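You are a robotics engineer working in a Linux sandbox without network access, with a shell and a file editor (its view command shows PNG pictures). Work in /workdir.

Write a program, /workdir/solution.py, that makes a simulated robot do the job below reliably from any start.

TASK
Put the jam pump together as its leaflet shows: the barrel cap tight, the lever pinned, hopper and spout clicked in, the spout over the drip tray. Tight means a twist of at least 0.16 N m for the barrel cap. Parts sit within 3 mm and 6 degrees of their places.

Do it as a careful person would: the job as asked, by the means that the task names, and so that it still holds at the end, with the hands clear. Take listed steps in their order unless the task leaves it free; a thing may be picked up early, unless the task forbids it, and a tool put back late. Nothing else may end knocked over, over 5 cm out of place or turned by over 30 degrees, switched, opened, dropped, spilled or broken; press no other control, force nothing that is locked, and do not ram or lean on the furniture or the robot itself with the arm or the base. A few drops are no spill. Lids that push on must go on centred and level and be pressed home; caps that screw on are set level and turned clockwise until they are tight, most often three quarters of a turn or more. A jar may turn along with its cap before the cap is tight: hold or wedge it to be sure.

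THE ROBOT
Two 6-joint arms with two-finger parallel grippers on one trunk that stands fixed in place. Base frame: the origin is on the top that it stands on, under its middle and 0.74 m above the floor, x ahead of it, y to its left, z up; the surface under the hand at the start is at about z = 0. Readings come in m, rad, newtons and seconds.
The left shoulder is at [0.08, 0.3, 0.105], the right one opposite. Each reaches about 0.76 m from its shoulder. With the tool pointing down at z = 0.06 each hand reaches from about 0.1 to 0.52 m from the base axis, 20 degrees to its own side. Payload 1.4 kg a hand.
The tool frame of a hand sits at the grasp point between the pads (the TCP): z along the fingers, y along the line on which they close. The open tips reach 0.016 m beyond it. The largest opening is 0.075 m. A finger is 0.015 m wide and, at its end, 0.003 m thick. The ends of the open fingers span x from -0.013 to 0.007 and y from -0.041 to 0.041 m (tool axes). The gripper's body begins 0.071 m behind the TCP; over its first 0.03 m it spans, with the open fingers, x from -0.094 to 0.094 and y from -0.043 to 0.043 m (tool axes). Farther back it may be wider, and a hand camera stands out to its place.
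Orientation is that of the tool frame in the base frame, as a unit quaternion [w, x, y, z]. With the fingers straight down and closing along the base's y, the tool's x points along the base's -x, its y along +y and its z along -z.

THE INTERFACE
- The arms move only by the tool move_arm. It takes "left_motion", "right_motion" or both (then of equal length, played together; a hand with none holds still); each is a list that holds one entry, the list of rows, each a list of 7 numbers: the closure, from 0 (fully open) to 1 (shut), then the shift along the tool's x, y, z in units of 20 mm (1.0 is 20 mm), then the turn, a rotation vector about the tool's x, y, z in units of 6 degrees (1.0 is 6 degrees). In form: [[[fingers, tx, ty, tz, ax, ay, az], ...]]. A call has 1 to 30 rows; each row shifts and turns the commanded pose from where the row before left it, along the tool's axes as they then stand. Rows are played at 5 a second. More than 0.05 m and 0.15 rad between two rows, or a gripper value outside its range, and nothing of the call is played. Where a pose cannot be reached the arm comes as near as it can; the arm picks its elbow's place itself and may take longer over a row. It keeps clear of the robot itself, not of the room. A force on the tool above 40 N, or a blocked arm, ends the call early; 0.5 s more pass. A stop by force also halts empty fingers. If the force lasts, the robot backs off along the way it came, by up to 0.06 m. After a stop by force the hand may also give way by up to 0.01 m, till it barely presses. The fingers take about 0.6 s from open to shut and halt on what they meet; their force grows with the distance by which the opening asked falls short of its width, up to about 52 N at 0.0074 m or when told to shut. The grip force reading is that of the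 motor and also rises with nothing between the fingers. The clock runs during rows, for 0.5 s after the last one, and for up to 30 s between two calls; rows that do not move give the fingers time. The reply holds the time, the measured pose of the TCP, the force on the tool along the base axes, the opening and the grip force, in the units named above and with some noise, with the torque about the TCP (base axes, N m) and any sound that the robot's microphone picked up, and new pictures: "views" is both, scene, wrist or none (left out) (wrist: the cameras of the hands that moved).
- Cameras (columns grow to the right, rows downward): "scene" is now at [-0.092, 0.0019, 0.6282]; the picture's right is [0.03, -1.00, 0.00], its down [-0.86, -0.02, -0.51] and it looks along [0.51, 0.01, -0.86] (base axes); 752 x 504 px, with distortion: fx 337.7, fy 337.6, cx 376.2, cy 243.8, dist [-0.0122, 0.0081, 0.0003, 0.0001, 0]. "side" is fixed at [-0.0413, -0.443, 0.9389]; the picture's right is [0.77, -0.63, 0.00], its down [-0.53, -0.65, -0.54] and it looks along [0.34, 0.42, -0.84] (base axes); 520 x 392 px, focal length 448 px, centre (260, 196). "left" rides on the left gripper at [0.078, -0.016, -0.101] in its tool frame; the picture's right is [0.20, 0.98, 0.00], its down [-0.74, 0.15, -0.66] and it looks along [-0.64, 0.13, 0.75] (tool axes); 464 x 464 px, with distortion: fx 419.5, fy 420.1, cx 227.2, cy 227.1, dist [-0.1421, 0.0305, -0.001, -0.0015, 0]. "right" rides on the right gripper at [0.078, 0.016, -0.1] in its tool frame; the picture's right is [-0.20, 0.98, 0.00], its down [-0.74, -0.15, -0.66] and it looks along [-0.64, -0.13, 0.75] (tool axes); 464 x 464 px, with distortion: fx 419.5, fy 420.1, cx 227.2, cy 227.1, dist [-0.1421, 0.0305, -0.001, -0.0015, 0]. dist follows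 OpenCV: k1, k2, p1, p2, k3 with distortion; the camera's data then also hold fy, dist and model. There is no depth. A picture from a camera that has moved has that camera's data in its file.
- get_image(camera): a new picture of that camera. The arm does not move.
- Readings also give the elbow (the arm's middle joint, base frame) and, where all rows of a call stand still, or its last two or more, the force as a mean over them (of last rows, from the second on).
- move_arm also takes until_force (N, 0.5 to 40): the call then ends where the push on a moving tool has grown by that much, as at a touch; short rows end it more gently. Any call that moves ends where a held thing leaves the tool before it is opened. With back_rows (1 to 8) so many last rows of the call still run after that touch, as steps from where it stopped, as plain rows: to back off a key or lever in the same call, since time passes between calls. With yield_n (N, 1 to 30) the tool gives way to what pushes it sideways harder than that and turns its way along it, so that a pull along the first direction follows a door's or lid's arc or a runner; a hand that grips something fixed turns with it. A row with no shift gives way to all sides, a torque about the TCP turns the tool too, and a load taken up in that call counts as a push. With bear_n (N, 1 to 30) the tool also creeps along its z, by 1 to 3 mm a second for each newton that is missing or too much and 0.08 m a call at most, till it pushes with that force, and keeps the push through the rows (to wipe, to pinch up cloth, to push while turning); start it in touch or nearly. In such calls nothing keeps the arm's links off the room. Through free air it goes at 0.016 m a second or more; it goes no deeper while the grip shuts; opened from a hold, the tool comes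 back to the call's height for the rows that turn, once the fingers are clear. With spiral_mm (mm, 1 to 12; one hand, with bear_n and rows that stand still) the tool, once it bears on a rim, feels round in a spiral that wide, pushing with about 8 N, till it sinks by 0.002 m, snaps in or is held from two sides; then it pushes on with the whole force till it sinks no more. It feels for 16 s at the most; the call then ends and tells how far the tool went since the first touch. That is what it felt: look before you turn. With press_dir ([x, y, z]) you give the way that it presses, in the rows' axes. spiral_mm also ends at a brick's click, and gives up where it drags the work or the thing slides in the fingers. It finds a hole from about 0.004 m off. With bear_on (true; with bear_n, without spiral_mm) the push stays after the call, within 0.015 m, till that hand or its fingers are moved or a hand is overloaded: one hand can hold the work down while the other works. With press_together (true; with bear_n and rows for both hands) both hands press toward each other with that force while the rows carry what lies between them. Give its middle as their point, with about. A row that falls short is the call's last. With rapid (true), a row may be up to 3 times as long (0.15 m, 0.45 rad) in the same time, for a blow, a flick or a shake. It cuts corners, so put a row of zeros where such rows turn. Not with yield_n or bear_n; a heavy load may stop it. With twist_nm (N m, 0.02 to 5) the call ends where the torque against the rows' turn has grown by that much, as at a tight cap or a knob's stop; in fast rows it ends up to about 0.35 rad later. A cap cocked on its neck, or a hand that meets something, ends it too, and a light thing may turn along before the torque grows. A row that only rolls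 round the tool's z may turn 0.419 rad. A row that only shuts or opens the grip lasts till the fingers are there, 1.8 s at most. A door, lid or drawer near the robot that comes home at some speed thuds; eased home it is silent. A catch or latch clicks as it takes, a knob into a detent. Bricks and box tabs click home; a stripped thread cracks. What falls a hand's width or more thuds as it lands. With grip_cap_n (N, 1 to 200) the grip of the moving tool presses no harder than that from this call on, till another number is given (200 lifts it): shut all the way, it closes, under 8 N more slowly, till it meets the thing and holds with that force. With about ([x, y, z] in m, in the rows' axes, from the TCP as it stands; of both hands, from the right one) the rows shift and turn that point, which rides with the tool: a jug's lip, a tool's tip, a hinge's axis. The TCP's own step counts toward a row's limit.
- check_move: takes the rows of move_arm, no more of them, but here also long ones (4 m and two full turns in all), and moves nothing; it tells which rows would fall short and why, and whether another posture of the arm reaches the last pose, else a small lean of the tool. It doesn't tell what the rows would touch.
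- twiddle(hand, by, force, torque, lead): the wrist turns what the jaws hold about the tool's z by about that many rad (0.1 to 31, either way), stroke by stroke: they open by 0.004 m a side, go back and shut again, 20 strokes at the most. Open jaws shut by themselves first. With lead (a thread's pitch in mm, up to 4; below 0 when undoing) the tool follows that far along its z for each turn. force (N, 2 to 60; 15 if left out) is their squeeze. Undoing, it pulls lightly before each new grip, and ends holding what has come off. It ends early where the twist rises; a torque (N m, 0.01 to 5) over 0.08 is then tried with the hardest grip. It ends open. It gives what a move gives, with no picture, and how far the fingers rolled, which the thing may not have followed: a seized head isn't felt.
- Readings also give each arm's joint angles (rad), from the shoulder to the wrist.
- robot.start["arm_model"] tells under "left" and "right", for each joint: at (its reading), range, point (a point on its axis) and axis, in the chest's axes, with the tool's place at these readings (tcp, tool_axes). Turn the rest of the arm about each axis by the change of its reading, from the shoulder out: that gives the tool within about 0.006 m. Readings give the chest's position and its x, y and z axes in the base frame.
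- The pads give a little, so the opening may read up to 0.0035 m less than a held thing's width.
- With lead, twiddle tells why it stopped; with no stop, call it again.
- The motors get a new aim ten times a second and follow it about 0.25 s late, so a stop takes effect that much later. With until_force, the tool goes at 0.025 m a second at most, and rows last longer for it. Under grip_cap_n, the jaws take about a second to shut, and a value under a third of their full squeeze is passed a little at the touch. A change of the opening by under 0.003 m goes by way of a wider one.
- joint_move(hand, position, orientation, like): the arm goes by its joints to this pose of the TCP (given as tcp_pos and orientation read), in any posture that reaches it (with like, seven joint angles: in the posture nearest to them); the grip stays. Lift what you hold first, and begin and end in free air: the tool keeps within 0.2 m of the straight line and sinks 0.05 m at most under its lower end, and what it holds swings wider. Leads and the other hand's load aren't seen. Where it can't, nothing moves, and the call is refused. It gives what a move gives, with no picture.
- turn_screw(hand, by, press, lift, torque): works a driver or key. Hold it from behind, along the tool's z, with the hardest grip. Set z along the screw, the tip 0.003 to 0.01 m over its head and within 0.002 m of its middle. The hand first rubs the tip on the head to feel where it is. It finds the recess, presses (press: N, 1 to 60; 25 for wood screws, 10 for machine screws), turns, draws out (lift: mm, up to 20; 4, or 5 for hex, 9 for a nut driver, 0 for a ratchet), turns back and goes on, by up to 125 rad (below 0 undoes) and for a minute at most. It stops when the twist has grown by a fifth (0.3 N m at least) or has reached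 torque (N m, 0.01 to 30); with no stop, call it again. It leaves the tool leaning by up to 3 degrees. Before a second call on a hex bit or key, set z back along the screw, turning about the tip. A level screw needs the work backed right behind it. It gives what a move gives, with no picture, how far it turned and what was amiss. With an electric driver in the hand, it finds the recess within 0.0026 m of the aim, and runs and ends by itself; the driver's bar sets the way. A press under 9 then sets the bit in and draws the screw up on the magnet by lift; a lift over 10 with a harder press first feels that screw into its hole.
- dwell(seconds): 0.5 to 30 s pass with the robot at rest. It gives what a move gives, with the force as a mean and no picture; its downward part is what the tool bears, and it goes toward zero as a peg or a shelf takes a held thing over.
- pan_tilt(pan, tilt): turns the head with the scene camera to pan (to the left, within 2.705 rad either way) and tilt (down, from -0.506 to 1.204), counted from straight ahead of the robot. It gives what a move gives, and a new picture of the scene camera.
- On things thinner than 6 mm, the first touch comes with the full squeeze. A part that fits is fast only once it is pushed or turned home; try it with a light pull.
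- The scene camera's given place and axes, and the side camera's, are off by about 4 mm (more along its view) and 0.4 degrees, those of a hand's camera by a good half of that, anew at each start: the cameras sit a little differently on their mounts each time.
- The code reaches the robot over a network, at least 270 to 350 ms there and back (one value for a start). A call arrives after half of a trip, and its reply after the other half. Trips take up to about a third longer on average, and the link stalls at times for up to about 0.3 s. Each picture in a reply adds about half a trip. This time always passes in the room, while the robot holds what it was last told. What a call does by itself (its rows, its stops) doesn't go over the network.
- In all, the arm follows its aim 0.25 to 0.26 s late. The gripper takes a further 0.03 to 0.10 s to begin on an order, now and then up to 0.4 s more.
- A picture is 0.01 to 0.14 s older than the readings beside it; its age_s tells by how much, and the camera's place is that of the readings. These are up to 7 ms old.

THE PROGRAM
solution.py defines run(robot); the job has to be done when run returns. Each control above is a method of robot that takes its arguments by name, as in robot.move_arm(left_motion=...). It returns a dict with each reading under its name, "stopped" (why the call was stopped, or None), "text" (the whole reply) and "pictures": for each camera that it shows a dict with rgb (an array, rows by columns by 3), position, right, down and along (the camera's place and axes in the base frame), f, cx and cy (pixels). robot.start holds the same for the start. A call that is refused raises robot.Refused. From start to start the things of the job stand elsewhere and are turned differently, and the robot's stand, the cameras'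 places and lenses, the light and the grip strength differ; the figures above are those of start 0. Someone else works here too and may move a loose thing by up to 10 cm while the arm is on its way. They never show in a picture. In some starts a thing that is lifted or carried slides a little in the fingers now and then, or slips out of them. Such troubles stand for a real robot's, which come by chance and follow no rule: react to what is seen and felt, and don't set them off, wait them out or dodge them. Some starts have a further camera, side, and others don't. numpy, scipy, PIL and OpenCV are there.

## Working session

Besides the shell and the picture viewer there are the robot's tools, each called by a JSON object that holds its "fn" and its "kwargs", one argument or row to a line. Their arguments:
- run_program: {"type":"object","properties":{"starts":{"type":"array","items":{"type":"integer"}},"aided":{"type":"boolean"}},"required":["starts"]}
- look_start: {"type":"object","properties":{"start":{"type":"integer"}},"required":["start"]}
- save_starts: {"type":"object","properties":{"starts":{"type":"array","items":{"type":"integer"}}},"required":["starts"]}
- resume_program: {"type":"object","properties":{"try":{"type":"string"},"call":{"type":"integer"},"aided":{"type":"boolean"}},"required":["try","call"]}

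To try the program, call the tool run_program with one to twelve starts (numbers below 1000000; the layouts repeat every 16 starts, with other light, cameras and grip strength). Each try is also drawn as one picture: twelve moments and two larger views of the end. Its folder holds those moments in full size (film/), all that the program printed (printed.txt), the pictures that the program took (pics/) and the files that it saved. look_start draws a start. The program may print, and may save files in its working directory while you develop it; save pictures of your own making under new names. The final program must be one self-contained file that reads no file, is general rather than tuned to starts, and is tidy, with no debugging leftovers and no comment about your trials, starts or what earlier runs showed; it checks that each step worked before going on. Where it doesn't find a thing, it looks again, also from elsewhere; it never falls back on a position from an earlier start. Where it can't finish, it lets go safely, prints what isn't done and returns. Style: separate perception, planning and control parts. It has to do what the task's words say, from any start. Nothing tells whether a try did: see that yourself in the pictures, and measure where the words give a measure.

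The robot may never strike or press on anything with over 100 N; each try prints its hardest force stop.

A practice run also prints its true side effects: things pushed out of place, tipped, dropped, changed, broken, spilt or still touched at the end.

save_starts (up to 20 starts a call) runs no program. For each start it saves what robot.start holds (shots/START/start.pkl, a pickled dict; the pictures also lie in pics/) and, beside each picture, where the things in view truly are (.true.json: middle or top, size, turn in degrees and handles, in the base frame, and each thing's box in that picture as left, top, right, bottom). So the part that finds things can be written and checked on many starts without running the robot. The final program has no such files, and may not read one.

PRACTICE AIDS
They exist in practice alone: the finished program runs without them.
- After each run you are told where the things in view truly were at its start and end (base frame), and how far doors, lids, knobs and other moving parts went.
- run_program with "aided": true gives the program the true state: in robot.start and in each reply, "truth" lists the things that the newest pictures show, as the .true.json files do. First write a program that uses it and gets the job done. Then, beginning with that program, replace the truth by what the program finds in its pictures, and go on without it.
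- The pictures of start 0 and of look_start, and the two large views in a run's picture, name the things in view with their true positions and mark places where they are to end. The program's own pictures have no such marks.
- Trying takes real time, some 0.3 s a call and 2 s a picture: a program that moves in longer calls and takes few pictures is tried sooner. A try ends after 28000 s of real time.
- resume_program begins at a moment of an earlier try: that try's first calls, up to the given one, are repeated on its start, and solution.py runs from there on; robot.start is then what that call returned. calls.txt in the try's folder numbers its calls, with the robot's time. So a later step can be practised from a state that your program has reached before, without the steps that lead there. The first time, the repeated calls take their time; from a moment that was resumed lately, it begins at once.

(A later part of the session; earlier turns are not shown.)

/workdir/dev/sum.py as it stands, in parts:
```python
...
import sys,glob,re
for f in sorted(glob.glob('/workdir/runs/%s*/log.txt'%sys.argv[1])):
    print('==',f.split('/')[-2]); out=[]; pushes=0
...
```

```bash
cd /workdir && cat src/36_finding.py
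```

```text
# ======================================================================================
# Perception, part 4: finding things anywhere on the table by their colours and outlines
# ======================================================================================

# The logarithms of red over green and of blue over green, less those of the table's wood.
TINTS = {"red": (1.1, 0.1), "blue": (-0.8, 0.9), "gold": (0.16, -0.85), "grey": (-0.19, 0.25)}
# The score at which a sighting is as likely true as false, from afar and from close by, and how far above that it is
# sure, or worth a second look.
LIKELY = {"base": (1.15, 1.15), "lid": (1.2, 1.1), "hopper": (1.0, 0.95), "lever": (1.25, 1.1), "tray": (1.22, 1.13),
          "cap": (1.2, 1.1), "piston": (1.2, 1.1), "spout": (1.25, 0.95), "pin": (1.3, 1.25), "cage": (1.2, 1.1),
          "ball": (1.55, 1.3)}
SURE, DOUBTFUL = 0.15, -0.35
BY_SIZE = ("lid", "hopper", "lever", "tray", "cap", "piston", "spout", "pin", "cage", "ball")
WORK_AREA = np.array([(-0.42, -0.55), (0.33, 0.75)])  # round the pump
CLOSE = 0.42


def lying_spread(name, frame, shift, angle):
    """Covariance, in its own axes, of a thing that may have moved on the table by so many mm and degrees."""
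    upright = name in ROUND_AXIS and abs(frame[2, 2]) > 0.99
    level = adjoint(pose(rotation=frame[:3, :3].T))
    rocking = spread(0.7, np.array([2.0, 2.0, 0.01 if name in ROUND_AXIS else 2.0]))
    wobble = spread(0.01, 0.001) if frame[2, 2] > 0.99 else rocking
    return level @ on_table(shift, 0.01 if upright else angle) @ level.T + wobble


def paint(picture, shape, placed, margin=0):
    """A canvas round the shape, with the number of the patch at each pixel counted from 1, and the canvas's corner."""
    hulls = [picture.project(apply(placed, corners)) for _, corners in shape.patches]
    pixels = np.concatenate(hulls)
    corner = np.floor(pixels.min(0)).astype(int) - margin
    canvas = np.zeros((np.ceil(pixels.max(0)).astype(int) + margin + 1 - corner)[::-1], np.uint8)
    for number, hull in enumerate(hulls, 1):
        cv2.fillConvexPoly(canvas, cv2.convexHull(np.rint(8 * (hull - corner)).astype(np.int32)), number, shift=3)
    return canvas, corner


def pixels_of(canvas, corner):
    return np.argwhere(canvas)[:, ::-1] + corner


def grown(mask, size):
    return cv2.dilate(mask.astype(np.uint8), cv2.getStructuringElement(cv2.MORPH_ELLIPSE, (2 * size + 1,) * 2)) > 0


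@dataclasses.dataclass
class Sighting:
    name: str
    frame: np.ndarray
    score: float
    eye: np.ndarray
    chance: float = 1.0

    @property
    def merit(self):
        return self.score - LIKELY[self.name][int(self.is_close)]

    @property
    def middle(self):
        return apply(self.frame, np.mean(SHAPES[self.name].bounds, 0))

    @property
    def is_close(self):
        return np.linalg.norm(self.eye - self.middle) < CLOSE

    def agrees(self, other):
        return self.name == other.name and np.linalg.norm(self.middle - other.middle) < 0.02


class Search:
    """One picture made ready for finding things: what is known is masked, the rest is sorted by colour."""

    def __init__(self, picture, camera, area, known):
        self.whole, self.picture, self.camera, self.back = picture, copy.copy(picture), camera, inv(camera)
        self.known = []
        grid = np.moveaxis(np.mgrid[:picture.height, :picture.width][::-1], 0, -1)
        self.ground = self.at_height(grid.reshape(-1, 2), 0.0).reshape(*grid.shape[:2], 3)
        self.on_table = ((self.ground[..., :2] > area[0]) & (self.ground[..., :2] < area[1])).all(-1)
        for shape, frame in known:
            self.cover(shape, frame)
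        self.maps = self._colour_maps()

    def at_height(self, pixels, height):
        rays = self.picture.rays(pixels) @ self.camera[:3, :3].T
        return self.camera[:3, 3] + rays * (self.camera[2, 3] - height) / np.maximum(-rays[:, 2:], 1e-3)

    def cover(self, shape, frame):
        """Masks a thing whose place is known."""
        canvas = np.zeros(self.picture.blocked.shape, np.uint8)
        for _, corners in shape.patches:
            local = apply(self.back @ frame, corners)
            ends = np.concatenate([local + share * (local[:, None] - local) for share in np.linspace(0, 0.5, 6)])
            ends = ends.reshape(-1, 3)[ends.reshape(-1, 3)[:, 2] > 0.12]
            if len(ends):
                cv2.fillConvexPoly(canvas, cv2.convexHull(np.rint(self.picture.project(ends)).astype(np.int32)), 1)
        self.picture.blocked = self.picture.blocked | grown(canvas, 2)
        self.picture.forget_edges()
        self.known.append((shape, self.back @ frame))

    def _hidden(self, points, margin):
        """For each known thing, which of the points (in the camera's axes) lie behind it."""
        return [shape.hides(apply(inv(placed), points), inv(placed)[:3, 3], margin) for shape, placed in self.known]

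    @property
    def open_table(self):
        return self.on_table & ~self.picture.blocked

    def _colour_maps(self):
        """For each colour, how much each pixel has of it, judged against the wood near by."""
        red, green, blue = np.moveaxis(cv2.GaussianBlur(np.log(self.picture.rgb + np.float32(8)), (0, 0), 0.6), -1, 0)
        tint = np.dstack([red - green, blue - green, green])
        usual = self.open_table & (np.abs(tint[..., :2] - (0.21, -0.34)) < 0.2).all(-1)
        tint -= np.median(tint[usual], 0) if usual.sum() > 500 else (0.21, -0.34, 4.8)
        wood = (usual & (np.linalg.norm(tint[..., :2], axis=-1) < 0.13)).astype(np.float32)[..., None]
        tint -= cv2.GaussianBlur(tint * wood, (0, 0), 15) / (cv2.GaussianBlur(wood, (0, 0), 15)[..., None] + 0.05)
        maps = {}
        for colour, usual in TINTS.items():
            share = tint[..., :2] @ usual / np.dot(usual, usual)
            aside = np.linalg.norm(tint[..., :2] - share[..., None] * usual, axis=-1)
            allowed = 0.04 + 0.25 * np.abs(share) * np.hypot(*usual)
            maps[colour] = np.clip((share - 0.22) / 0.33, 0, 1) * np.clip(2 - aside / allowed, 0, 1)
        maps["grey"] *= 1 - maps["blue"]
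        maps["black"] = np.clip((-tint[..., 2] - 0.6) / 0.5, 0, 1) * (1 - maps["blue"]) * (1 - maps["red"])
        return {colour: np.pad(plane.astype(np.float32), MAP_BORDER) for colour, plane in maps.items()}

    def blobs(self, colours):
        """The pixels of each patch of these colours on the open table."""
        inner = (slice(MAP_BORDER, -MAP_BORDER),) * 2
        mask = (np.max([self.maps[colour][inner] for colour in colours], 0) > 0.6) & self.open_table
        labels, _ = ndimage.label(grown(mask, 2))
        return [pixels_of((labels[box] == k) & mask[box], (box[1].start, box[0].start))
                for k, box in enumerate(ndimage.find_objects(labels), 1)]

    def _colours(self, shape, placed, reach=0):
        """How well the colours agree, for each shift by up to reach pixels, and the share of the shape in view."""
        margin = max(3, int(0.005 * self.picture.focal[0] / placed[2, 3]))
        canvas, corner = paint(self.picture, shape, placed, margin)
        outside, scores, weights = ~grown(canvas, 1), [np.full((2 * reach + 1,) * 2, 0.4)], [0.5]
        for colour in {colour for colour, _ in shape.patches} - {None}:
            mask = np.isin(canvas, [k for k, (own, _) in enumerate(shape.patches, 1) if own == colour])
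            inside, round_it = (pixels_of(part, corner) for part in (mask, grown(mask, margin) & outside))
            inside, round_it = (part[self.picture.shows(part, 0)] for part in (inside, round_it))
            scores.append(slide_over(lambda _: self.maps[colour], inside, reach, 60)
                          - 1.5 * slide_over(lambda _: self.maps[colour], round_it, reach, 60))
            weights.append(math.sqrt(len(inside)))
        return np.average(scores, 0, weights), self.picture.shows(pixels_of(canvas, corner), 0).mean()

    def judge(self, name, frame, shift=3.0, angle=6.0):
        """Fits a thing near a pose on the table, and scores its edges and colours; None if too little of it shows."""
        shape, placed = SHAPES[name], self.back @ frame
        if placed[2, 3] < 0.03 or self._colours(shape, placed)[1] < 0.3:
            return None
        hidden = self._hidden(apply(placed, shape.cloud), 5 * MM)
        others = [(*known, MM) for known, points in zip(self.known, hidden) if points.any()]
        fit = locate(self.whole, shape, placed, lying_spread(name, frame, shift, angle), others)
        if fit is None:
            return None
        points = apply(fit.placed, shape.cloud)
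        shown = self.whole.shows(self.whole.project(points), 0) & ~np.any(self._hidden(points, -MM), 0)
        colours, on_wood = self._colours(shape, fit.placed)
        score = 1.4 * fit.support + 0.6 * colours.item() - max(0.0, 0.92 - shown.mean()) - 0.2 * max(0.0, 0.9 - on_wood)
        return Sighting(name, self.camera @ fit.placed, score, self.camera[:3, 3])

    def _moved_to(self, frame, point, pixel):
        """The frame slid over the table till a point of it shows at the pixel."""
        point = apply(frame, point)
        return shifted(frame, self.at_height(pixel, point[2])[0] - point)

    def _guesses(self, name, rests):
        """Scores and poses from sliding the thing, in each of its turns, over each blob of its colour and size."""
        shape, found = SHAPES[name], []
        colour = max((colour for colour, _ in shape.patches if colour), key=lambda c: c != "grey" and c != "black")
        corners = np.concatenate([corners for own, corners in shape.patches if own == colour])
        size = np.linalg.norm(np.ptp(corners, axis=0))
        for blob in self.blobs({colour, "black"} if name in ("lever", "hopper") else {colour}):
            centre, extent = (blob.min(0) + blob.max(0)) / 2, np.ptp(blob, axis=0).max() + 1
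            scale = self.picture.focal[0] / apply(self.back, self.at_height(centre, 0.0))[0, 2]
            if not 0.12 * size < extent / scale < 2 * size + 0.1 or len(blob) < 0.004 * (size * scale) ** 2 + 3:
                continue
            reach = min(MAP_BORDER, int(max(extent / 2, 0.55 * size * scale - extent / 2)) + 3)
            for rest in rests:
                count = 1 if name in ROUND_AXIS and abs(rest[2, 2]) > 0.99 else 36 if size > 0.1 else 24
                for yaw in np.arange(count // 2 if name == "tray" else count) * 2 * math.pi / count:
                    frame = self._moved_to(turn(EZ, yaw) @ rest, corners.mean(0), centre)
                    placed = self.back @ frame
                    bonus, _ = self._colours(shape, placed, reach)
                    for score, best in best_shifts(self.picture, shape, placed, reach, count=1, bonus=bonus):
                        pixel = self.picture.project(apply(best, corners.mean(0)))
                        found.append((score, self._moved_to(frame, corners.mean(0), pixel)))
        return sorted(found, key=lambda guess: -guess[0])

    def sightings(self, name, toppled=False):
        """The likeliest poses of a thing in this picture, best first."""
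        tried = []
        for _, frame in self._guesses(name, [pose()] + (TOPPLED[name] if toppled else [])):
            if len(tried) < 6 and all(gap(frame, other)[0] > 0.015 or gap(frame, other)[1] > 0.4 for other in tried):
                tried.append(frame)
        return sorted(filter(None, (self.judge(name, frame) for frame in tried)), key=lambda seen: -seen.score)

    def clutter(self):
        """Boxes round whatever else lies on the open table, the higher the larger it is."""
        inner = (slice(MAP_BORDER, -MAP_BORDER),) * 2
        mask = (np.max([plane[inner] for plane in self.maps.values()], 0) > 0.6) & self.open_table
        labels, count = ndimage.label(grown(~grown(~mask, 2), 2))
        for k in range(1, count + 1):
            middle, size, angle = cv2.minAreaRect(self.ground[labels == k][:, :2].astype(np.float32) / MM)
            if min(size) > 15:
                shape = Shape()
                shape.box(-size[0] / 2, size[0] / 2, -size[1] / 2, size[1] / 2, 0, np.clip(0.4 * min(size), 12, 65))
                yield shape, flat_pose(*np.multiply(middle, MM), angle * DEG)


class Finder:
    """Finds the parts that the belief lacks, and keeps book on where they may still be."""

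    def __init__(self, belief, tracker):
        self.belief, self.tracker = belief, tracker
        self.area, self.cells, self.chances = np.array([(-0.2, -0.8), (0.75, 0.8)]), None, None
        self.leads, self.upset, self.has_new_loss = [], set(), False

    @property
    def missing(self):
        return [name for name in BY_SIZE if name not in self.belief.parents]

    def search(self, picture):
        return Search(picture, self.belief.where(picture.camera), self.area, self._solids())

    def _adopt(self, picture, sighting):
        name, frame = sighting.name, sighting.frame
        if tilt_of(frame) < 10 * DEG:
            frame = flat_pose(*frame[:2, 3], yaw_of(frame))
        self.belief.put(name, None, frame, lying_spread(name, frame, 8, 8))
        self.tracker.follow(picture, name, least_points=10, least_support=0.3)
        self.leads = [lead for lead in self.leads
                      if lead.name != name and np.linalg.norm(lead.middle - sighting.middle) > 0.02]

    def find_base(self, picture):
        """Looks for the pump's base, and for the leaflet that stands behind it; returns whether the base shows."""
        seen = self.search(picture).sightings("base")
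        if not seen or seen[0].merit < SURE:
            return False
        self._adopt(picture, seen[0])
        middle = self.belief.where("base")[:2, 3]
        self.belief.put("leaflet", None, flat_pose(*middle + (0.155, 0.03), 0), on_table(40, 3))
        self.area = middle + WORK_AREA
        cells = np.array(list(itertools.product(*(np.arange(*ends, 0.025) for ends in self.area.T), [0.008])))
        self.cells = cells[cdist(cells, [arm_root(hand) for hand in HANDS]).min(1) < 0.68]
        self._expect_near(np.r_[middle, 0], 0.35)
        return True

    def _expect_near(self, place, radius):
        self.chances = 0.01 + np.exp(-0.5 * (np.linalg.norm(self.cells - place, axis=1) / radius) ** 2)

    def lose(self, name):
        """The part is no longer where it was believed to be; it may have fallen over."""
        if name in self.belief.parents:
            self._expect_near(self.belief.where(name)[:3, 3] * (1, 1, 0), 0.1)
        self.belief.forget(name)
        self.upset.add(name)
        self.leads, self.has_new_loss = [], True

    def check(self, picture):
        """Loses each loose part that the picture does not show where it lay."""
        for name in BY_SIZE:
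            if self.belief.parents.get(name, "lost") is None and self.tracker.misses(picture, name):
                self.lose(name)

    def _convinces(self, seen):
        """One clear view is enough, or two fair ones from different places; an upset part needs a close one."""
        if not seen.is_close:
            return seen.merit > SURE and seen.name not in self.upset
        others = [lead.merit for lead in self.leads if lead.agrees(seen) and np.linalg.norm(lead.eye - seen.eye) > 0.05]
        return seen.merit > SURE or any(seen.merit + other > 0 for other in others)

    def scan(self, picture):
        """Looks for all missing parts in a picture."""
        search = self.search(picture)
        points, _ = self.targets()
        clarity = self.clarity(picture, search.camera, points)
        self.chances *= 1 - 0.9 * np.minimum(3 * clarity[:len(self.cells)], 1)
        for lead, share in zip(self.leads, clarity[len(self.cells):]):
            lead.chance *= 1 - 0.9 * share
        for name in self.missing:
            seen = search.sightings(name, name in self.upset)
            leads = [lead for lead in self.leads if lead.name == name]
            seen += filter(None, (search.judge(name, lead.frame, 6, 10) for lead in leads[:4]))
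            seen = sorted((each for each in seen if each.merit > DOUBTFUL), key=lambda each: -each.score)
            if seen and self._convinces(seen[0]):
                self._adopt(picture, seen[0])
                search.cover(SHAPES[name], self.belief.where(name))
                continue
            for each in seen[:2]:
                repeats = sum(lead.is_close for lead in self.leads if lead.agrees(each))
                each.chance = 30 * math.exp(6 * min(each.merit, 0.3)) * 0.15 ** repeats
                self.leads = sorted(self.leads + [each], key=lambda lead: -lead.score)

    def targets(self):
        """The places where a missing part may be, and their chances."""
        free = np.ones(len(self.cells), bool)
        for shape, frame in self._solids():
            free &= shape.distance(apply(inv(frame), self.cells)) > 0.008
        return np.vstack([self.cells] + [lead.middle for lead in self.leads]), \
            np.r_[self.chances * free, [lead.chance for lead in self.leads]]

    def _solids(self, but=None):
        things = [(SHAPES[name], self.belief.where(name)) for name in self.belief.things() if name != but]
        walls = [(SURROUNDINGS, self.belief.where("leaflet"))] if "leaflet" in self.belief.parents else []
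        return [(STAND, pose())] + things + walls

    def clarity(self, picture, camera, points, but=None, margin=0.008):
        """How well, from 0 to 1, such a picture shows each point when the camera is at that pose."""
        local = apply(inv(camera), points)
        shown = (local[:, 2] > 0.1) & picture.shows(picture.project(local), 30)
        for shape, frame in self._solids(but):
            back = inv(frame)
            shown[shown] = ~shape.hides(apply(back, points[shown]), apply(back, camera[:3, 3]), margin)
        distance = np.linalg.norm(local, axis=1)
        return shown * np.minimum(0.33 * camera[2, 3] / distance ** 2, 1)

    def focus(self):
        """The place round which a missing part is likeliest."""
        points, chances = self.targets()
        return points[(np.exp(-0.5 * (cdist(points, points) / 0.05) ** 2) @ chances * (chances > 0) + chances).argmax()]

    def give_up_on(self, place):
        self.chances[np.linalg.norm(self.cells - place, axis=1) < 0.05] *= 0.3
        for lead in self.leads:
            lead.chance *= 0.3 if np.linalg.norm(lead.middle - place) < 0.05 else 1.0

    def colour_shares(self, picture, name, frames):
        """How much of a part's bright colour shows for each pose that it may have; 1 where none is in view."""
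        search, shares = Search(picture, self.belief.where(picture.camera), self.area, []), []
        patches = [patch for patch in SHAPES[name].patches if patch[0] in ("red", "blue", "gold") and name not in FAINT]
        for frame in frames:
            values = []
            for colour, corners in patches:
                inward = corners.mean(0) - corners
                points = apply(frame, np.r_[corners + 0.1 * inward, corners + 0.4 * inward])
                points = points[self.clarity(picture, search.camera, points, name, -MM) > 0]
                x, y = np.rint(picture.project(apply(search.back, points))).astype(int).T + MAP_BORDER
                values += list(search.maps[colour][y, x])
            shares.append(np.mean(values) if len(values) > 8 else 1.0)
        return np.array(shares)

    def shows_ball(self, picture):
        """Whether the red of the ball shows in the pump's neck."""
        search = Search(picture, self.belief.where(picture.camera), self.area, [])
        top = apply(search.back @ self.belief.where("base"), np.r_[NECK, 74] * MM)
        x, y = np.rint(picture.project(top)).astype(int) + MAP_BORDER
        return (search.maps["red"][y - 12:y + 13, x - 12:x + 13] > 0.6).sum() > 40
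```

```bash
cd /workdir && cat src/22_parts.py | sed -n 1,176p
```

```text
# ======================================================================================
# The pump's parts. Each frame lies on the table under its part; the base's x points to its back.
# ======================================================================================

NECK, BARREL, SOCKET, HINGE, TRAY_BAY = (54.3, 52.3), (5.3, -52.1), (-9.9, 14.2), (80.7, -52.1), (-63.3, 13.1)
DECK_HEIGHT, HINGE_HEIGHT = 59.7, 149.0


def base_shape():
    s = Shape(2.5, "red")
    s.slab(-98, 98, -98, 98, 0.7, 10.7, 4)
    s.colour = None
    s.slab(-24.7, 91.3, -87.9, 87.9, 10.7, DECK_HEIGHT, 1.5)
    s.rectangle(-94.1, -32.5, -38.8, 65, 16.7, trim=1)
    s.rectangle(-92.1, -34.5, -36.8, 63, 16.7, trim=1)
    s.spacing, deck = 2.0, DECK_HEIGHT
    s.drum(*NECK, 27, deck, 76.8, rims=[(27, 76.8), (27, deck)])
    s.drum(*NECK, 22.9, 76.8, 92.3, rims=[(22.9, 92.3), (17.6, 91.6)])
    s.drum(*BARREL, 19.2, deck, 110, rims=[(18, 111.9), (15.2, 111.9), (19.2, deck)])
    s.drum(*SOCKET, 13, deck, 74.6, rims=[(12.8, 74.6), (8.7, 74.6), (13, deck)])
    front, back, right, left, floor, top = 68.9, 96.0, -65.8, -38.3, 140.0, 165.1
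    s.box(front, back, right, left, deck, floor)
    s.line((front, right, floor), (front, left, floor))
    s.line((front, right, deck), (front, left, deck))
    for y, inward in ((right, 1), (left, -1)):
        s.box(front, back, *sorted((y, y + 7.2 * inward)), floor, top)
        s.line((front, y, deck), (front, y, top))
        s.line((back, y, deck), (back, y, top))
        s.line((front, y + 7.2 * inward, floor), (front, y + 7.2 * inward, top - 3))
        s.line((front, y, top), (back, y, top))
        s.line((front, y + 4.8 * inward, top), (back, y + 4.8 * inward, top))
        s.line((front, y, deck), (back - 5, y, deck))
        s.circle((HINGE[0], y, HINGE_HEIGHT), 4.3, EY)
    return s


def tray_shape():
    s = Shape(2.0, "grey")
    s.rounded_rectangle(26.2, 48.2, 6.7, 17)
    s.rounded_rectangle(25.0, 47.0, 5.5, 17)
    s.rounded_rectangle(25.4, 47.5, 6.7, 0)
    s.box(-25.2, 25.2, -47.2, 47.2, 0, 16.5)
    return s


def ball_shape():
    s = Shape(colour="red")
    s.sphere((0, 0, 8), 7.8)
    return s


def cage_shape():
    s = Shape(1.2, "blue")
    s.drum(0, 0, 17.4, 0, 6.5, rims=[(17.4, 6.5), (17.4, 1.5)])
    s.drum(0, 0, 5.9, 6.5, 29, rims=[(5.4, 30)])
    return s


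def piston_shape():
    s = Shape(1.2, "grey")
    s.drum(0, 0, 12.9, 1, 14.7, rims=[(12.9, 14.7), (12.8, 1.1), (13, 6.1), (13, 8.4)])
    s.colour = None
    s.drum(0, 0, 4.95, 14.7, 79, rims=[(3.9, 80)])
    return s


def cap_shape():
    s = Shape(1.5, "gold")
    s.drum(0, 0, 24.7, 0, 14, rims=[(24.7, 0), (21.9, 0)])
    s.drum(0, 0, 23.9, 14, 18, rims=[(23.9, 18)])
    s.spacing = 1.0
    s.circle((0, 0, 18), 5.3)
    return s


def lever_shape():
    """Its origin is under the hole; the handle points along -x."""
    s = Shape(2.0, "grey")
    s.box(-101.4, 9.8, -5.85, 5.85, 0, 17.7)
    s.rectangle(-101.4, 9.8, -5.85, 5.85, 17.7, trim=0.5)
    for y in (-5.85, 5.85):
        s.line((-101.4, y, 0.2), (9.8, y, 0.2))
        s.line((9.8, y, 0), (9.8, y, 17.7))
        s.circle((0, y, 9), 4.5, EY)
    s.colour = "black"
    s.rod((-150, 0, 9), (-102, 0, 9), 8.8)
    s.circle((-152.5, 0, 9), 7.4, EX)
    s.circle((-101.4, 0, 9), 8.8, EX)
    return s


def pin_shape():
    """Its origin is under the head's inner face; the shaft points along y."""
    s = Shape(1.2, "grey")
    corners = [(10.9 * math.cos(k * math.pi / 3), 9.5 + 10.9 * math.sin(k * math.pi / 3)) for k in range(6)]
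    for k, (x, z) in enumerate(corners):
        s.line((x, -22, z), (x, 0, z), trim=1.5)
        for y in (-21.8, 0):
            s.line((x, y, z), (corners[k - 1][0], y, corners[k - 1][1]), trim=1)
    s.rod((0, 0, 9.5), (0, 29.5, 9.5), 3.9)
    s.limb((0, 29.5, 9.5), (0, 33.1, 9.5), 3.9, 2.3)
    s.circle((0, 33.1, 9.5), 2.3, EY)
    s.colour = "red"
    s.cylinder((0, -22, 9.5), (0, 0, 9.5), 9.8)
    return s


def spout_shape():
    """Its origin is under the stem; the tube points along -x."""
    s = Shape(1.5, "grey")
    s.drum(0, 0, 11.1, 13.5, 38.8, rims=[(9.65, 39.6), (11.1, 13.5)])
    s.drum(0, 0, 7.05, 0, 13.5, rims=[(7.05, 1.5)])
    root, bend, tip = (-11, 0, 30.5), (-35, 0, 31.2), (-59.7, 0, 35)
    s.rod(root, bend, 3.7)
    s.limb(bend, tip, 3.55, 2.75)
    s.cylinder(bend, tip, 2.75)
    s.circle(tip, 2.75, unit(np.subtract(tip, bend)))
    return s


def hopper_shape():
    s = Shape(2.0, "blue")
    s.drum(0, 0, 26.8, 0, 19.5, rims=[(26.8, 0), (26.8, 19.5), (23.1, 19.5)])
    s.opaque, s.colour = 1, None
    s.limb((0, 0, 19.5), (0, 0, 64), 27.6, 46.1)
    s.drum(0, 0, 46.1, 64, 104, rims=[(47.1, 104), (42.9, 104)])
    s.cylinder((0, 0, 19.5), (0, 0, 42), 35)
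    s.cylinder((0, 0, 42), (0, 0, 64), 44)
    return s


def lid_shape():
    s = Shape(2.0, "blue")
    s.drum(0, 0, 47.6, 7.5, 10.4, rims=[(47.6, 7.7), (47.6, 10.4)])
    s.cylinder((0, 0, 0), (0, 0, 7.5), 41)
    s.spacing = 1.2
    s.drum(0, 0, 6.8, 14, 23.7)
    s.drum(0, 0, 10.7, 23.7, 32.5, rims=[(10.7, 23.7), (10.5, 33)])
    return s


def add_board(s, right, left):
    """A board that leans back on its easel, with its lower edge along y."""
    s.solid(False, pose(np.array([75, (right + left) / 2, 132.5]) * MM, rot(EY * math.atan2(146, 263))),
            np.array([3, (left - right) / 2, 151]) * MM)
    s.box(146, 193, right, left, 0, 255)
    s.box(75, 146, right, left, 0, 130)


def leaflet_shape():
    """Its origin is under the middle of the board's lower edge."""
    s = Shape(6.0)
    corners = [(0, -210, 2), (0, 210, 2), (146, 210, 265), (146, -210, 265)]
    for k in range(4):
        s.line(corners[k - 1], corners[k], trim=3)
    add_board(s, -210, 210)
    return s


SHAPES = {"base": base_shape(), "tray": tray_shape(), "ball": ball_shape(), "cage": cage_shape(),
          "piston": piston_shape(), "cap": cap_shape(), "lever": lever_shape(), "pin": pin_shape(),
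          "spout": spout_shape(), "hopper": hopper_shape(), "lid": lid_shape(), "leaflet": leaflet_shape()}


def lying(name, about_x=0.0, about_y=0.0):
    """The pose of a part that has been tipped by such angles, in degrees, and lies on the table round the origin."""
    frame = turn(EY, about_y * DEG) @ turn(EX, about_x * DEG)
    points = apply(frame, np.concatenate([corners for _, corners in SHAPES[name].patches]))
    return shifted(frame, -np.r_[(points.min(0) + points.max(0))[:2] / 2, points[:, 2].min()])


TOPPLED = {"cage": [(0, 116)], "piston": [(0, 97)], "cap": [(0, 180), (0, 90)], "lever": [(90, 0)],
           "pin": [(90, 0)], "spout": [(90, -7.7), (-90, -7.7)], "hopper": [(0, 71), (0, 180)],
           "lid": [(0, 180), (0, 149)]}
TOPPLED = {name: [lying(name, *angles) for angles in TOPPLED.get(name, ())] for name in SHAPES}
ROUND_AXIS = {"ball": EZ, "cage": EZ, "piston": EZ, "cap": EZ, "hopper": EZ, "lid": EZ}
```

```bash
cd /workdir && cat src/34_tracking.py src/30_edges.py
```

```text
# ======================================================================================
# Perception, part 3: following known things in new pictures
# ======================================================================================

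LEAST_SUPPORT, CHANCE_SUPPORT = 0.56, 0.42
DROPS = np.arange(0, 22, 3) * MM         # how far a part may slide down in the fingers
FAINT = {"spout": 0.12, "hopper": 0.05}  # so much less is asked of a part that mirrors the table, or is clear


def finger_shape():
    """The sharp edges of the open fingers, as the hand's own camera sees them."""
    s = Shape(1.5)
    for sign in (-1, 1):
        inner = sign * FULL_OPENING / 2 / MM
        tip, knee = (6.35, inner + 2.07 * sign, 16), (8.06, inner + 6.24 * sign, -13.95)
        s.line(tip, knee, trim=2)
        s.line(knee, (9, inner + 20.95 * sign, -51.55), trim=4)
        s.line(tip, (6.35, inner, 16), trim=0.3)
        s.line((6.35, inner, 16), (-7.56, inner, 16), trim=1.5)
        s.line((-7.56, inner, 16), (-42, inner + 0.6 * sign, -30.7), trim=3)
    return s


def gripper_mask(picture, mount, opening, margin=4):
    """The pixels of a wrist picture that the fingers and their rail cover."""
    pieces = [np.array([(x, y, z) for x, z in ((12, -61), (12, -75), (-3, -61)) for y in np.linspace(-70, 70, 15)])]
    for sign in (-1, 1):
        slices = [np.array([(x, sign * (opening / 2 / MM + y), z)
                            for x, y in ((back, 0), (front, 0), (front, thick), (back, 0.3 * thick))])
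                  for z, back, front, thick in FINGER_SLICES]
        pieces += [np.r_[a, b] for a, b in zip(slices, slices[1:])]
    mask = np.zeros(picture.rgb.shape[:2], np.uint8)
    for piece in pieces:
        corners = np.rint(picture.project(apply(inv(mount), piece * MM))).astype(np.int32)
        cv2.fillConvexPoly(mask, cv2.convexHull(corners), 1)
    return cv2.dilate(mask, cv2.getStructuringElement(cv2.MORPH_ELLIPSE, (2 * margin + 1, 2 * margin + 1))) > 0


def arms_mask(picture, belief):
    """The pixels that the arms cover, but for the hand that the camera rides on."""
    grid = np.moveaxis(np.mgrid[1.5:picture.height:4, 1.5:picture.width:4][::-1], 0, -1)
    rays, back = picture.rays(grid), inv(belief.where(picture.camera))
    rays, covered = rays / np.linalg.norm(rays, axis=1, keepdims=True), np.zeros(len(rays), bool)
    for hand in HANDS:
        first = FOREARM_END if belief.parents[picture.camera] == hand else 0
        centres = apply(back, arm_spheres(hand, belief.arm(hand).frames(belief.joints[hand]), belief.openings[hand]))
        tangents = np.sqrt(np.maximum((centres ** 2).sum(1) - (SPHERE_RADII + 10 * MM) ** 2, 0))
        covered |= (rays @ centres[first:].T > tangents[first:]).any(1)
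    return cv2.resize(covered.reshape(grid.shape[:2]).astype(np.float32), (picture.width, picture.height)) > 0.3


def slide_spread(sits, slide, angle):
    """Covariance of a held part that may have slid and pivoted between the pads, from mm and degrees."""
    in_tool = adjoint(inv(sits))
    return in_tool @ spread(np.array([slide, 0.1 * slide + 0.1, slide]), np.array([0.4, 1, 0.3]) * angle) @ in_tool.T


class Tracker:
    """Fits shapes to pictures where the belief expects them, and hands good fits back to it."""

    def __init__(self, belief):
        self.belief = belief

    def occluders(self, camera, name, placed):
        """The things that may stand between the camera and the named one."""
        back, out = inv(self.belief.where(camera)), []
        middle, radius = self._ball(name, placed)
        for other in self.belief.things():
            other_placed = back @ self.belief.where(other)
            other_middle, other_radius = self._ball(other, other_placed)
            share = np.clip(other_middle @ middle / (middle @ middle), 0, 1)
            if other != name and np.linalg.norm(other_middle - share * middle) < other_radius + share * radius:
                out.append((SHAPES[other], other_placed, -MM if self.belief.parents[name] == other else MM))
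        holder = self.belief.parents[name]
        if holder in HANDS and holder != self.belief.parents[camera]:
            out.append((gripper_shape(self.belief.openings[holder]), back @ self.belief.where(holder), MM))
        return out

    @staticmethod
    def _ball(name, placed):
        low, high = SHAPES[name].bounds
        return apply(placed, (low + high) / 2), np.linalg.norm(high - low) / 2

    def _floor(self, name, placed):
        """What a fit may be off by, however many edges agree: mostly in depth, most of all for the tray in a hand."""
        share = 0.003 if name == "base" else 0.04 if name == "tray" and self.belief.parents[name] in HANDS else 0.008
        sight = share * np.r_[inv(placed)[:3, 3], 0, 0, 0]
        return spread(0.2, 0.12) + np.outer(sight, sight)

    def fit(self, picture, name, wider=0.0):
        expected, covariance = self.belief.expect(picture.camera, name)
        return locate(picture, SHAPES[name], expected, covariance + self._floor(name, expected) + wider,
                      self.occluders(picture.camera, name, expected))

    def _accept(self, picture, name, fit, least_points, least_support):
        if fit is None or fit.count < (10 if name == "ball" else least_points) or fit.surprise > 5.5 \
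                or fit.support < least_support - FAINT.get(name, 0):
            return None
        self.belief.update(picture.camera, name, fit, self._floor(name, fit.placed))
        return fit

    def follow(self, picture, name, least_points=25, least_support=LEAST_SUPPORT):
        """Returns the fit if the picture shows the thing about where it is believed to be."""
        return self._accept(picture, name, self.fit(picture, name), least_points, least_support)

    def misses(self, picture, name):
        """Whether the picture should show the thing where it is believed to be, and clearly does not."""
        fit = self.fit(picture, name)
        return bool(fit) and fit.count >= 20 and (fit.support < 0.53 - FAINT.get(name, 0) or fit.surprise > 5.5)

    def _fits_near(self, picture, name, places, covariance):
        """A fit near each of the places in the camera's axes, and its support, which is less for few edges."""
        others = self.occluders(picture.camera, name, places[0])
        fits = [refine(picture, SHAPES[name], placed, placed, covariance + self._floor(name, placed), others)
                for placed in places]
        supports = [np.average((fit.support + FAINT.get(name, 0), CHANCE_SUPPORT), weights=(fit.count, 12))
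                    for fit in fits]
        return fits, np.array(supports)

    def fits_on_pump(self, picture, name, places, covariance):
        """Fits a part near each of the places; gives the poses in the base's frame, and their support."""
        base = self.belief.relative(picture.camera, "base")[0]
        fits, supports = self._fits_near(picture, name, base @ places, covariance)
        return inv(base) @ np.array([fit.placed for fit in fits]), supports

    def _follow_drop(self, picture, name):
        """Moves a held part down between the pads if the picture clearly shows it there."""
        belief = self.belief
        down = belief.local(name)[:3, :3].T @ (-belief.where(belief.parents[name])[2, :3] * (1, 0, 1))
        along = np.pad(np.outer(down, down), (0, 3)) * (2 * MM) ** 2
        expected, covariance = belief.expect(picture.camera, name)
        places = [expected @ pose(drop * down) for drop in DROPS]
        _, supports = self._fits_near(picture, name, places, covariance + along)
        if supports.max() > max(supports[0] + 0.07, LEAST_SUPPORT):
            belief.nudge(name, DROPS[supports.argmax()] * down, along)

    def follow_held(self, picture, name):
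        """Follows a held part; it is taken to have slid only where the picture speaks against its staying put."""
        self.belief.loosen(name, slide_spread(self.belief.local(name), 0.2, 0.4))
        self._follow_drop(picture, name)
        fit = self.fit(picture, name)
        if fit and fit.count >= 30 and (fit.support < 0.68 or fit.surprise > 3):
            slide = slide_spread(self.belief.local(name), 3, 7)
            slid = self.fit(picture, name, slide)
            if slid.support > max(fit.support + (0.07 if fit.surprise < 4 else -0.02), 0.58):
                self.belief.loosen(name, slide)
                fit = slid
        return self._accept(picture, name, fit, 25, LEAST_SUPPORT)

    def follow_all(self, picture, but=()):
        """Follows the other things that are well in view and not yet well known."""
        for name in self.belief.things():
            expected, covariance = self.belief.expect(picture.camera, name)
            middle, _ = self._ball(name, expected)
            if name not in but and 0.05 < middle[2] < 0.45 and picture.shows(picture.project(middle)) \
                    and np.trace(covariance[:3, :3]) > (0.8 * MM) ** 2:
                self.follow(picture, name, least_points=40, least_support=0.62)

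    def follow_fingers(self, picture, hand):
        """Finds how the camera sits on its mount from a picture of the fully open fingers."""
        picture.blocked = np.zeros_like(picture.blocked)
        expected, covariance = self.belief.expect(picture.camera, hand)
        floor = spread(0.3, 0.3)
        fit = locate(picture, finger_shape(), expected, covariance + floor)
        if fit and fit.support > LEAST_SUPPORT and fit.surprise < 4.5:
            self.belief.update(picture.camera, hand, fit, floor)


# ======================================================================================
# Perception, part 1: pictures, and fitting shapes to their edges
# ======================================================================================

MAP_BORDER = 110


class Picture:
    """One picture with its lens and the camera's place as the robot reads it."""

    def __init__(self, data, camera=None):
        self.camera = camera
        self.rgb = np.asarray(data["rgb"])[..., :3]
        self.height, self.width = self.rgb.shape[:2]
        self.focal = np.array([data["f"], data.get("fy", data["f"])])
        self.centre = np.array([data["cx"], data["cy"]])
        self.dist = np.array(data.get("dist", np.zeros(5)), float)
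        axes = np.array([data["right"], data["down"], data["along"]]).T
        self.frame = pose(data["position"], Rotation.from_matrix(axes).as_matrix())
        self.blocked = np.zeros(self.rgb.shape[:2], bool)
        self.tone = cv2.GaussianBlur(np.log(self.rgb.astype(np.float32) + 22), (0, 0), 0.7)
        self._edge_maps = None

    def project(self, points):
        """Pixels of points that are given in the camera's axes."""
        depth = np.maximum(points[..., 2], 1e-3)
        x, y = np.clip(points[..., 0] / depth, -1.5, 1.5), np.clip(points[..., 1] / depth, -1.5, 1.5)
        k1, k2, p1, p2, _ = self.dist
        r2 = x * x + y * y
        gain = 1 + r2 * (k1 + k2 * r2)
        return np.stack([x * gain + 2 * p1 * x * y + p2 * (r2 + 2 * x * x),
                         y * gain + p1 * (r2 + 2 * y * y) + 2 * p2 * x * y], -1) * self.focal + self.centre

    def rays(self, pixels):
        """Directions, in the camera's axes, of pixels."""
        matrix = np.array([[self.focal[0], 0, self.centre[0]], [0, self.focal[1], self.centre[1]], [0, 0, 1]])
        flat = cv2.undistortPoints(np.asarray(pixels, float).reshape(-1, 1, 2), matrix, self.dist)[:, 0]
        return np.c_[flat, np.ones(len(flat))]

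    def shows(self, pixels, border=3):
        """Which pixels lie in the picture and are not covered by the hand."""
        size = np.array([self.width, self.height])
        inside = ((pixels >= border) & (pixels <= size - 1 - border)).all(-1)
        index = np.clip(np.rint(pixels).astype(int), 0, size - 1)
        return inside & ~self.blocked[index[..., 1], index[..., 0]]

    def forget_edges(self):
        self._edge_maps = None

    def edge_maps(self):
        """Edge strength, from 0 to 1, across each of eight directions, with an empty border."""
        if self._edge_maps is None:
            gx = cv2.Sobel(self.tone, cv2.CV_32F, 1, 0, scale=0.125)
            gy = cv2.Sobel(self.tone, cv2.CV_32F, 0, 1, scale=0.125)
            xx, yy, xy = (gx * gx).mean(2), (gy * gy).mean(2), (gx * gy).mean(2)
            size = strength(np.sqrt(xx + yy)) * ~self.blocked
            maps = []
            for angle in np.arange(8) * math.pi / 8:
                c, s = math.cos(angle), math.sin(angle)
                share = (c * c * xx + 2 * c * s * xy + s * s * yy) / (xx + yy + 1e-9)
                maps.append((size * share ** 3).astype(np.float32))
            self._edge_maps = np.pad(maps, ((0, 0), (MAP_BORDER, MAP_BORDER), (MAP_BORDER, MAP_BORDER)))
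        return self._edge_maps


def strength(gradient):
    return gradient ** 2 / (gradient ** 2 + 0.022 ** 2)


def seen_edges(picture, shape, placed, others=()):
    """The shape's visible edge points, with their pixels and normals, when it is placed so in the camera's axes."""
    back = inv(placed)
    points, tangents = shape.edges_from(back[:3, 3])
    local = apply(placed, points)
    pixels = picture.project(local)
    ahead = picture.project(apply(placed, points + 1e-4 * tangents)) - pixels
    length = np.linalg.norm(ahead, axis=1)
    keep = picture.shows(pixels) & (local[:, 2] > 0.02) & (length * local[:, 2] > 0.2e-4 * picture.focal[0])
    keep[keep] = ~shape.hides(points[keep], back[:3, 3], -0.5 * MM)
    for other, other_placed, grow in others:
        other_back = inv(other_placed)
        keep[keep] = ~other.hides(apply(other_back, local[keep]), other_back[:3, 3], grow)
    normals = np.c_[-ahead[keep, 1], ahead[keep, 0]] / length[keep, None]
    return points[keep], pixels[keep], normals, keep


def nearest_edges(picture, pixels, normals, sigma):
    """For each pixel the offset along its normal to the likeliest edge, and that edge's weight."""
    steps = np.arange(-math.ceil(5 * sigma) - 3, math.ceil(5 * sigma) + 4) * 0.5
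    profile = 0
    for slide in (-1.2, 0.0, 1.2):
        base = pixels + slide * np.c_[normals[:, 1], -normals[:, 0]]
        grid = (base[:, None] + steps[None, :, None] * normals[:, None]).astype(np.float32)
        profile = profile + cv2.remap(picture.tone, grid, None, cv2.INTER_LINEAR, borderMode=cv2.BORDER_REPLICATE)
    slope = np.sqrt(((profile[:, 3:] - profile[:, :-3]) ** 2).mean(2)) / 4.5
    steps = steps[:-3] + 0.75
    before, here, after = slope[:, :-2], slope[:, 1:-1], slope[:, 2:]
    offset = steps[1:-1] + 0.25 * (before - after) / np.minimum(before - 2 * here + after, -1e-9)
    weight = np.where((here >= before) & (here > after), strength(here) * np.exp(-0.5 * (offset / sigma) ** 2), 0)
    best = weight.argmax(1)
    rows = np.arange(len(pixels))
    found = weight[rows, best] > 0
    return np.where(found, offset[rows, best], 0), weight[rows, best]


def edge_jacobian(picture, placed, points, normals):
    """How far each edge pixel moves along its normal for a small motion of the shape in its own axes."""
    local = apply(placed, points)
    pixels = picture.project(local)
    slope = np.stack([((picture.project(local + 1e-5 * axis) - pixels) * normals).sum(1) for axis in np.eye(3)], 1)
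    slope = slope @ placed[:3, :3] / 1e-5
    return np.c_[slope, np.cross(points, slope)]


class Fit:
    """A shape's pose in the camera's axes, what the picture tells about it, and how well the edges agree."""

    def __init__(self, placed, information, support, count):
        self.placed, self.information, self.support, self.count = placed, information, support, count
        self.surprise = 0.0


def refine(picture, shape, start, expected, covariance, others=(), sigmas=(3, 3, 2, 2, 1.4, 1.0, 1.0)):
    """Pulls the shape onto the edges near start, held back by a prior on its pose."""
    placed, prior = start, np.linalg.inv(covariance)
    information, support, count = np.zeros((6, 6)), 0.0, 0
    for sigma in sigmas:
        points, pixels, normals, _ = seen_edges(picture, shape, placed, others)
        count = len(points)
        if count < 8:
            return Fit(placed, np.zeros((6, 6)), 0.0, count)
        offset, weight = nearest_edges(picture, pixels, normals, sigma)
        jacobian = edge_jacobian(picture, placed, points, normals)
        weighted = jacobian.T * weight / (1.0 + count / 150)
        information = weighted @ jacobian
        step = np.linalg.solve(information + prior, weighted @ offset + prior @ log6(inv(placed) @ expected))
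        placed, support = placed @ exp6(step), weight.mean()
    return Fit(placed, information, support, count)


def slide_over(plane, pixels, reach, most=300):
    """The mean of a bordered map under the pixels, for each shift of them by up to reach."""
    total = np.zeros((2 * reach + 1, 2 * reach + 1), np.float32)
    pick = np.linspace(0, len(pixels) - 1, min(len(pixels), most)).astype(int)
    for k, (x, y) in zip(pick, np.rint(pixels[pick]).astype(int) + MAP_BORDER - reach):
        total += plane(k)[y:y + 2 * reach + 1, x:x + 2 * reach + 1]
    return total / max(len(pick), 1)


def best_shifts(picture, shape, placed, reach, others=(), count=3, bonus=0.0):
    """The best (score, pose) when the shape's outline is slid over the picture by up to reach pixels."""
    points, pixels, normals, _ = seen_edges(picture, shape, placed, others)
    if len(points) < 8:
        return []
    maps = picture.edge_maps()
    bins = np.rint(np.arctan2(normals[:, 1], normals[:, 0]) * 8 / math.pi).astype(int) % 8
    score = cv2.GaussianBlur(slide_over(lambda k: maps[bins[k]], pixels, reach) + bonus, (0, 0), 1.0)
    rows, columns = np.nonzero(score == ndimage.maximum_filter(score, 7))
    middle = apply(placed, points.mean(0))
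    pixel, out = picture.project(middle), []
    for k in np.argsort(-score[rows, columns])[:count]:
        ray = picture.rays(pixel + (columns[k] - reach, rows[k] - reach))[0]
        out.append((float(score[rows[k], columns[k]]), shifted(placed, ray * middle[2] - middle)))
    return out


def start_poses(picture, shape, expected, covariance, others):
    """Poses that cover the ways in which the outline may be deformed, and how far it may be shifted in pixels."""
    points, pixels, _, _ = seen_edges(picture, shape, expected, others)
    if len(points) < 8:
        return [], 0
    root = np.linalg.cholesky(covariance)
    moved = np.array([picture.project(apply(expected @ exp6(column), points)) - pixels for column in root.T])
    slide = moved.mean(1)
    warp = (moved - slide[:, None]).reshape(6, -1) / math.sqrt(len(points))
    ways, sizes, _ = np.linalg.svd(warp, full_matrices=False)
    counts = np.minimum(np.floor(sizes[:3] / 1.1), (3, 2, 1))
    grid = itertools.product(*(np.arange(-n, n + 1) * 2.6 / (n + 0.5) for n in counts))
    reach = min(MAP_BORDER, int(3.2 * np.linalg.norm(slide, 2)) + 5)
    return [expected @ exp6(root @ ways[:, :3] @ np.array(g)) for g in grid], reach


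def locate(picture, shape, expected, covariance, others=()):
    """The best fit of a shape whose pose in the camera's axes is roughly known; None if it is out of view."""
    starts, reach = start_poses(picture, shape, expected, covariance, others)
    if not starts:
        return None
    found = sorted((hit for start in starts for hit in best_shifts(picture, shape, start, reach, others)),
                   key=lambda hit: -hit[0])
    prior = np.linalg.inv(covariance)
    fits = [refine(picture, shape, start, expected, covariance, others)
            for start in [expected] + [placed for _, placed in found[:3]]]
    most = max(fit.count for fit in fits) + 1
    for fit in fits:
        offset = log6(inv(expected) @ fit.placed)
        fit.surprise = math.sqrt(offset @ prior @ offset)
    return max(fits, key=lambda fit: fit.support * (fit.count / most) ** 0.3 - 0.004 * fit.surprise ** 2)
```

```bash
cd /workdir && for f in runs/01[4-9]_*/log.txt runs/02*/log.txt; do grep -H -A3 "held thing left" $f | grep -E "held thing left|LOSE" | sed -e 's/runs\///; s/\/log.txt//; s/the commanded pose is now the measured one//; s/.size.*yaw/yaw/; s/.name.: .[a-z ]*., //' | cut -c1-170; done; python dev/sum.py 022 2>/dev/null | grep -A14 -E "start98" | cut -c1-260 | head -40
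```

```text
014_start0: 348    TEXT stopped in row 12 (right hand): the held thing left the tool; 
014_start0:<run_path>.Trouble: the right arm was stopped: stopped in row 12 (right hand): the held thing left the tool; 
014_start0: 404    TEXT stopped in row 9 (right hand): the held thing left the tool; 
014_start0:<run_path>.Trouble: the right arm was stopped: stopped in row 9 (right hand): the held thing left the tool; 
014_start1: 322    TEXT stopped in row 12 (right hand): the held thing left the tool; 
014_start1:<run_path>.Trouble: the right arm was stopped: stopped in row 12 (right hand): the held thing left the tool; 
014_start10: 499    TEXT stopped in row 1 (left hand): the held thing left the tool; 
019_start48: 472    TEXT stopped in row 1 (right hand): the held thing left the tool; 
019_start48: 472 TROUBLE the right arm was stopped: stopped in row 1 (right hand): the held thing left the tool; 
019_start49: 176    TEXT heard: thud | stopped in row 7 (right hand): the held thing left the tool; 
019_start49- 176   LOSE piston {'centre': [0.418, -0.074, 0.012], yaw': -86.0, 'tilt': 93, 'foot_top_z': [-0.008, 0.032]}
019_start62: 138    TEXT stopped in row 4 (left hand): the held thing left the tool; 
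019_start62- 138   LOSE cage {'centre': [0.535, 0.262, 0.012], yaw': 142.0, 'tilt': 117, 'foot_top_z': [-0.015, 0.038]}
021_start81:  54    TEXT stopped in row 8 (right hand): the held thing left the tool; 
021_start81-  55   LOSE tray {'centre': [0.242, 0.047, 0.026], yaw': 96.0, 'tilt': 0, 'foot_top_z': [0.017, 0.034]}
021_start91: 355    TEXT stopped in row 10 (right hand): the held thing left the tool; 
021_start91- 356   LOSE lever {'centre': [0.354, -0.42, 0.009], yaw': -26.0, 'tilt': 0, 'foot_top_z': [0.0, 0.018]}
022_start103: 409    TEXT heard: thud | stopped in row 7 (right hand): the held thing left the tool; 
022_start103- 410   LOSE lever {'centre': [0.401, -0.227, 0.009], yaw': -124.0, 'tilt': 0, 'foot_top_z': [0.0, 0.018]}
022_start105: 477    TEXT stopped in row 5 (right hand): the held thing left the tool; 
022_start105- 478   LOSE lever {'centre': [0.162, -0.122, 0.009], yaw': 4.0, 'tilt': 0, 'foot_top_z': [0.0, 0.018]}
022_start96: 353    TEXT stopped in row 5 (right hand): the held thing left the tool; 
022_start96- 354   LOSE lever {'centre': [0.456, -0.288, 0.008], yaw': 14.0, 'tilt': 90, 'foot_top_z': [-0.003, 0.019]}
022_start98: 357    TEXT stopped in row 7 (right hand): the held thing left the tool; 
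022_start98- 358   LOSE lever {'centre': [0.492, -0.079, 0.009], yaw': -175.0, 'tilt': 0, 'foot_top_z': [0.0, 0.018]}
022_start98: 382    TEXT stopped in row 16 (right hand): the held thing left the tool; 
022_start98- 383   LOSE lever {'centre': [0.442, -0.104, 0.008], yaw': 31.0, 'tilt': 90, 'foot_top_z': [-0.003, 0.019]}
022_start98: 792    TEXT stopped in row 5 (left hand): the held thing left the tool; 
022_start98- 793   LOSE lid {'centre': [0.445, 0.184, 0.017], yaw': 91.0, 'tilt': 0, 'foot_top_z': [0.0, 0.033]}
== 022_start98

 51 tray: 1.10l . True [-0. 1.1 2. ] T [1.3 0.9 0.8] tilt 0 yaw 0 
 87 ball: 0.61l [103 the ball slipped out of the left hand] <104 lose ball [0.485, 0.232, 0.008] 6> 0.61l True [-24. 0. 0.] T [-1.3 -0.3 0. ] tilt 162 
 141 cage: 1.46l . True [0.6 1.6 1.6] T [-0.3 -0.3 0.5] tilt 0 
 177 piston: 1.58l . True [-0.3 0.1 0.3] T [-0.3 0.1 0. ] tilt 0 
 222 cap: 1.60r . True [-5.9 0.5 0.4] T [-0.3 0.1 0. ] tilt 0 
 342 lever: 1.07r/rest {357 stopped in row 7 (right hand): the held thing left} [357 the lever slipped out of the right hand] <358 lose lever [0.492, -0.079, 0.009] 0> FALSE 369 sight lever 1.07 YES close err 52 1.26r {382 stopped in row 16 (right hand): the h
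 464 pin: 0.91r {483 heard: thud} [484 the pin slipped out of the right hand] <485 lose pin [0.409, -0.105, 0.01] 90> 0.72r . None [-5.2 12.5 1.8] T [ 6.3 -140.9 -121. ] tilt 180 yaw 176 [549 the pin is not where it was] <549 lose pin [0.447, -0.183, 0.028] 18
 651 spout: 0.84r/pinch 0.76l/meet 1.03l . True [-0.7 0.2 0.5] T [-1.6 -0.2 1.6] tilt 0 yaw 1 
 714 hopper: 1.58l . True [0.2 0.4 0.2] T [-0.3 -0.3 0. ] tilt 0 
 755 lid: 1.57l {770 heard: thud} [771 the lid slipped out of the left hand] <772 lose lid [0.445, 0.183, 0.017] 0> 1.48l {792 stopped in row 5 (left hand): the held thing left } [792 the lid slipped out of the left hand] <793 lose lid [0.445, 0.184, 0.017] 0>
 840 END  [
== 022_start99
```

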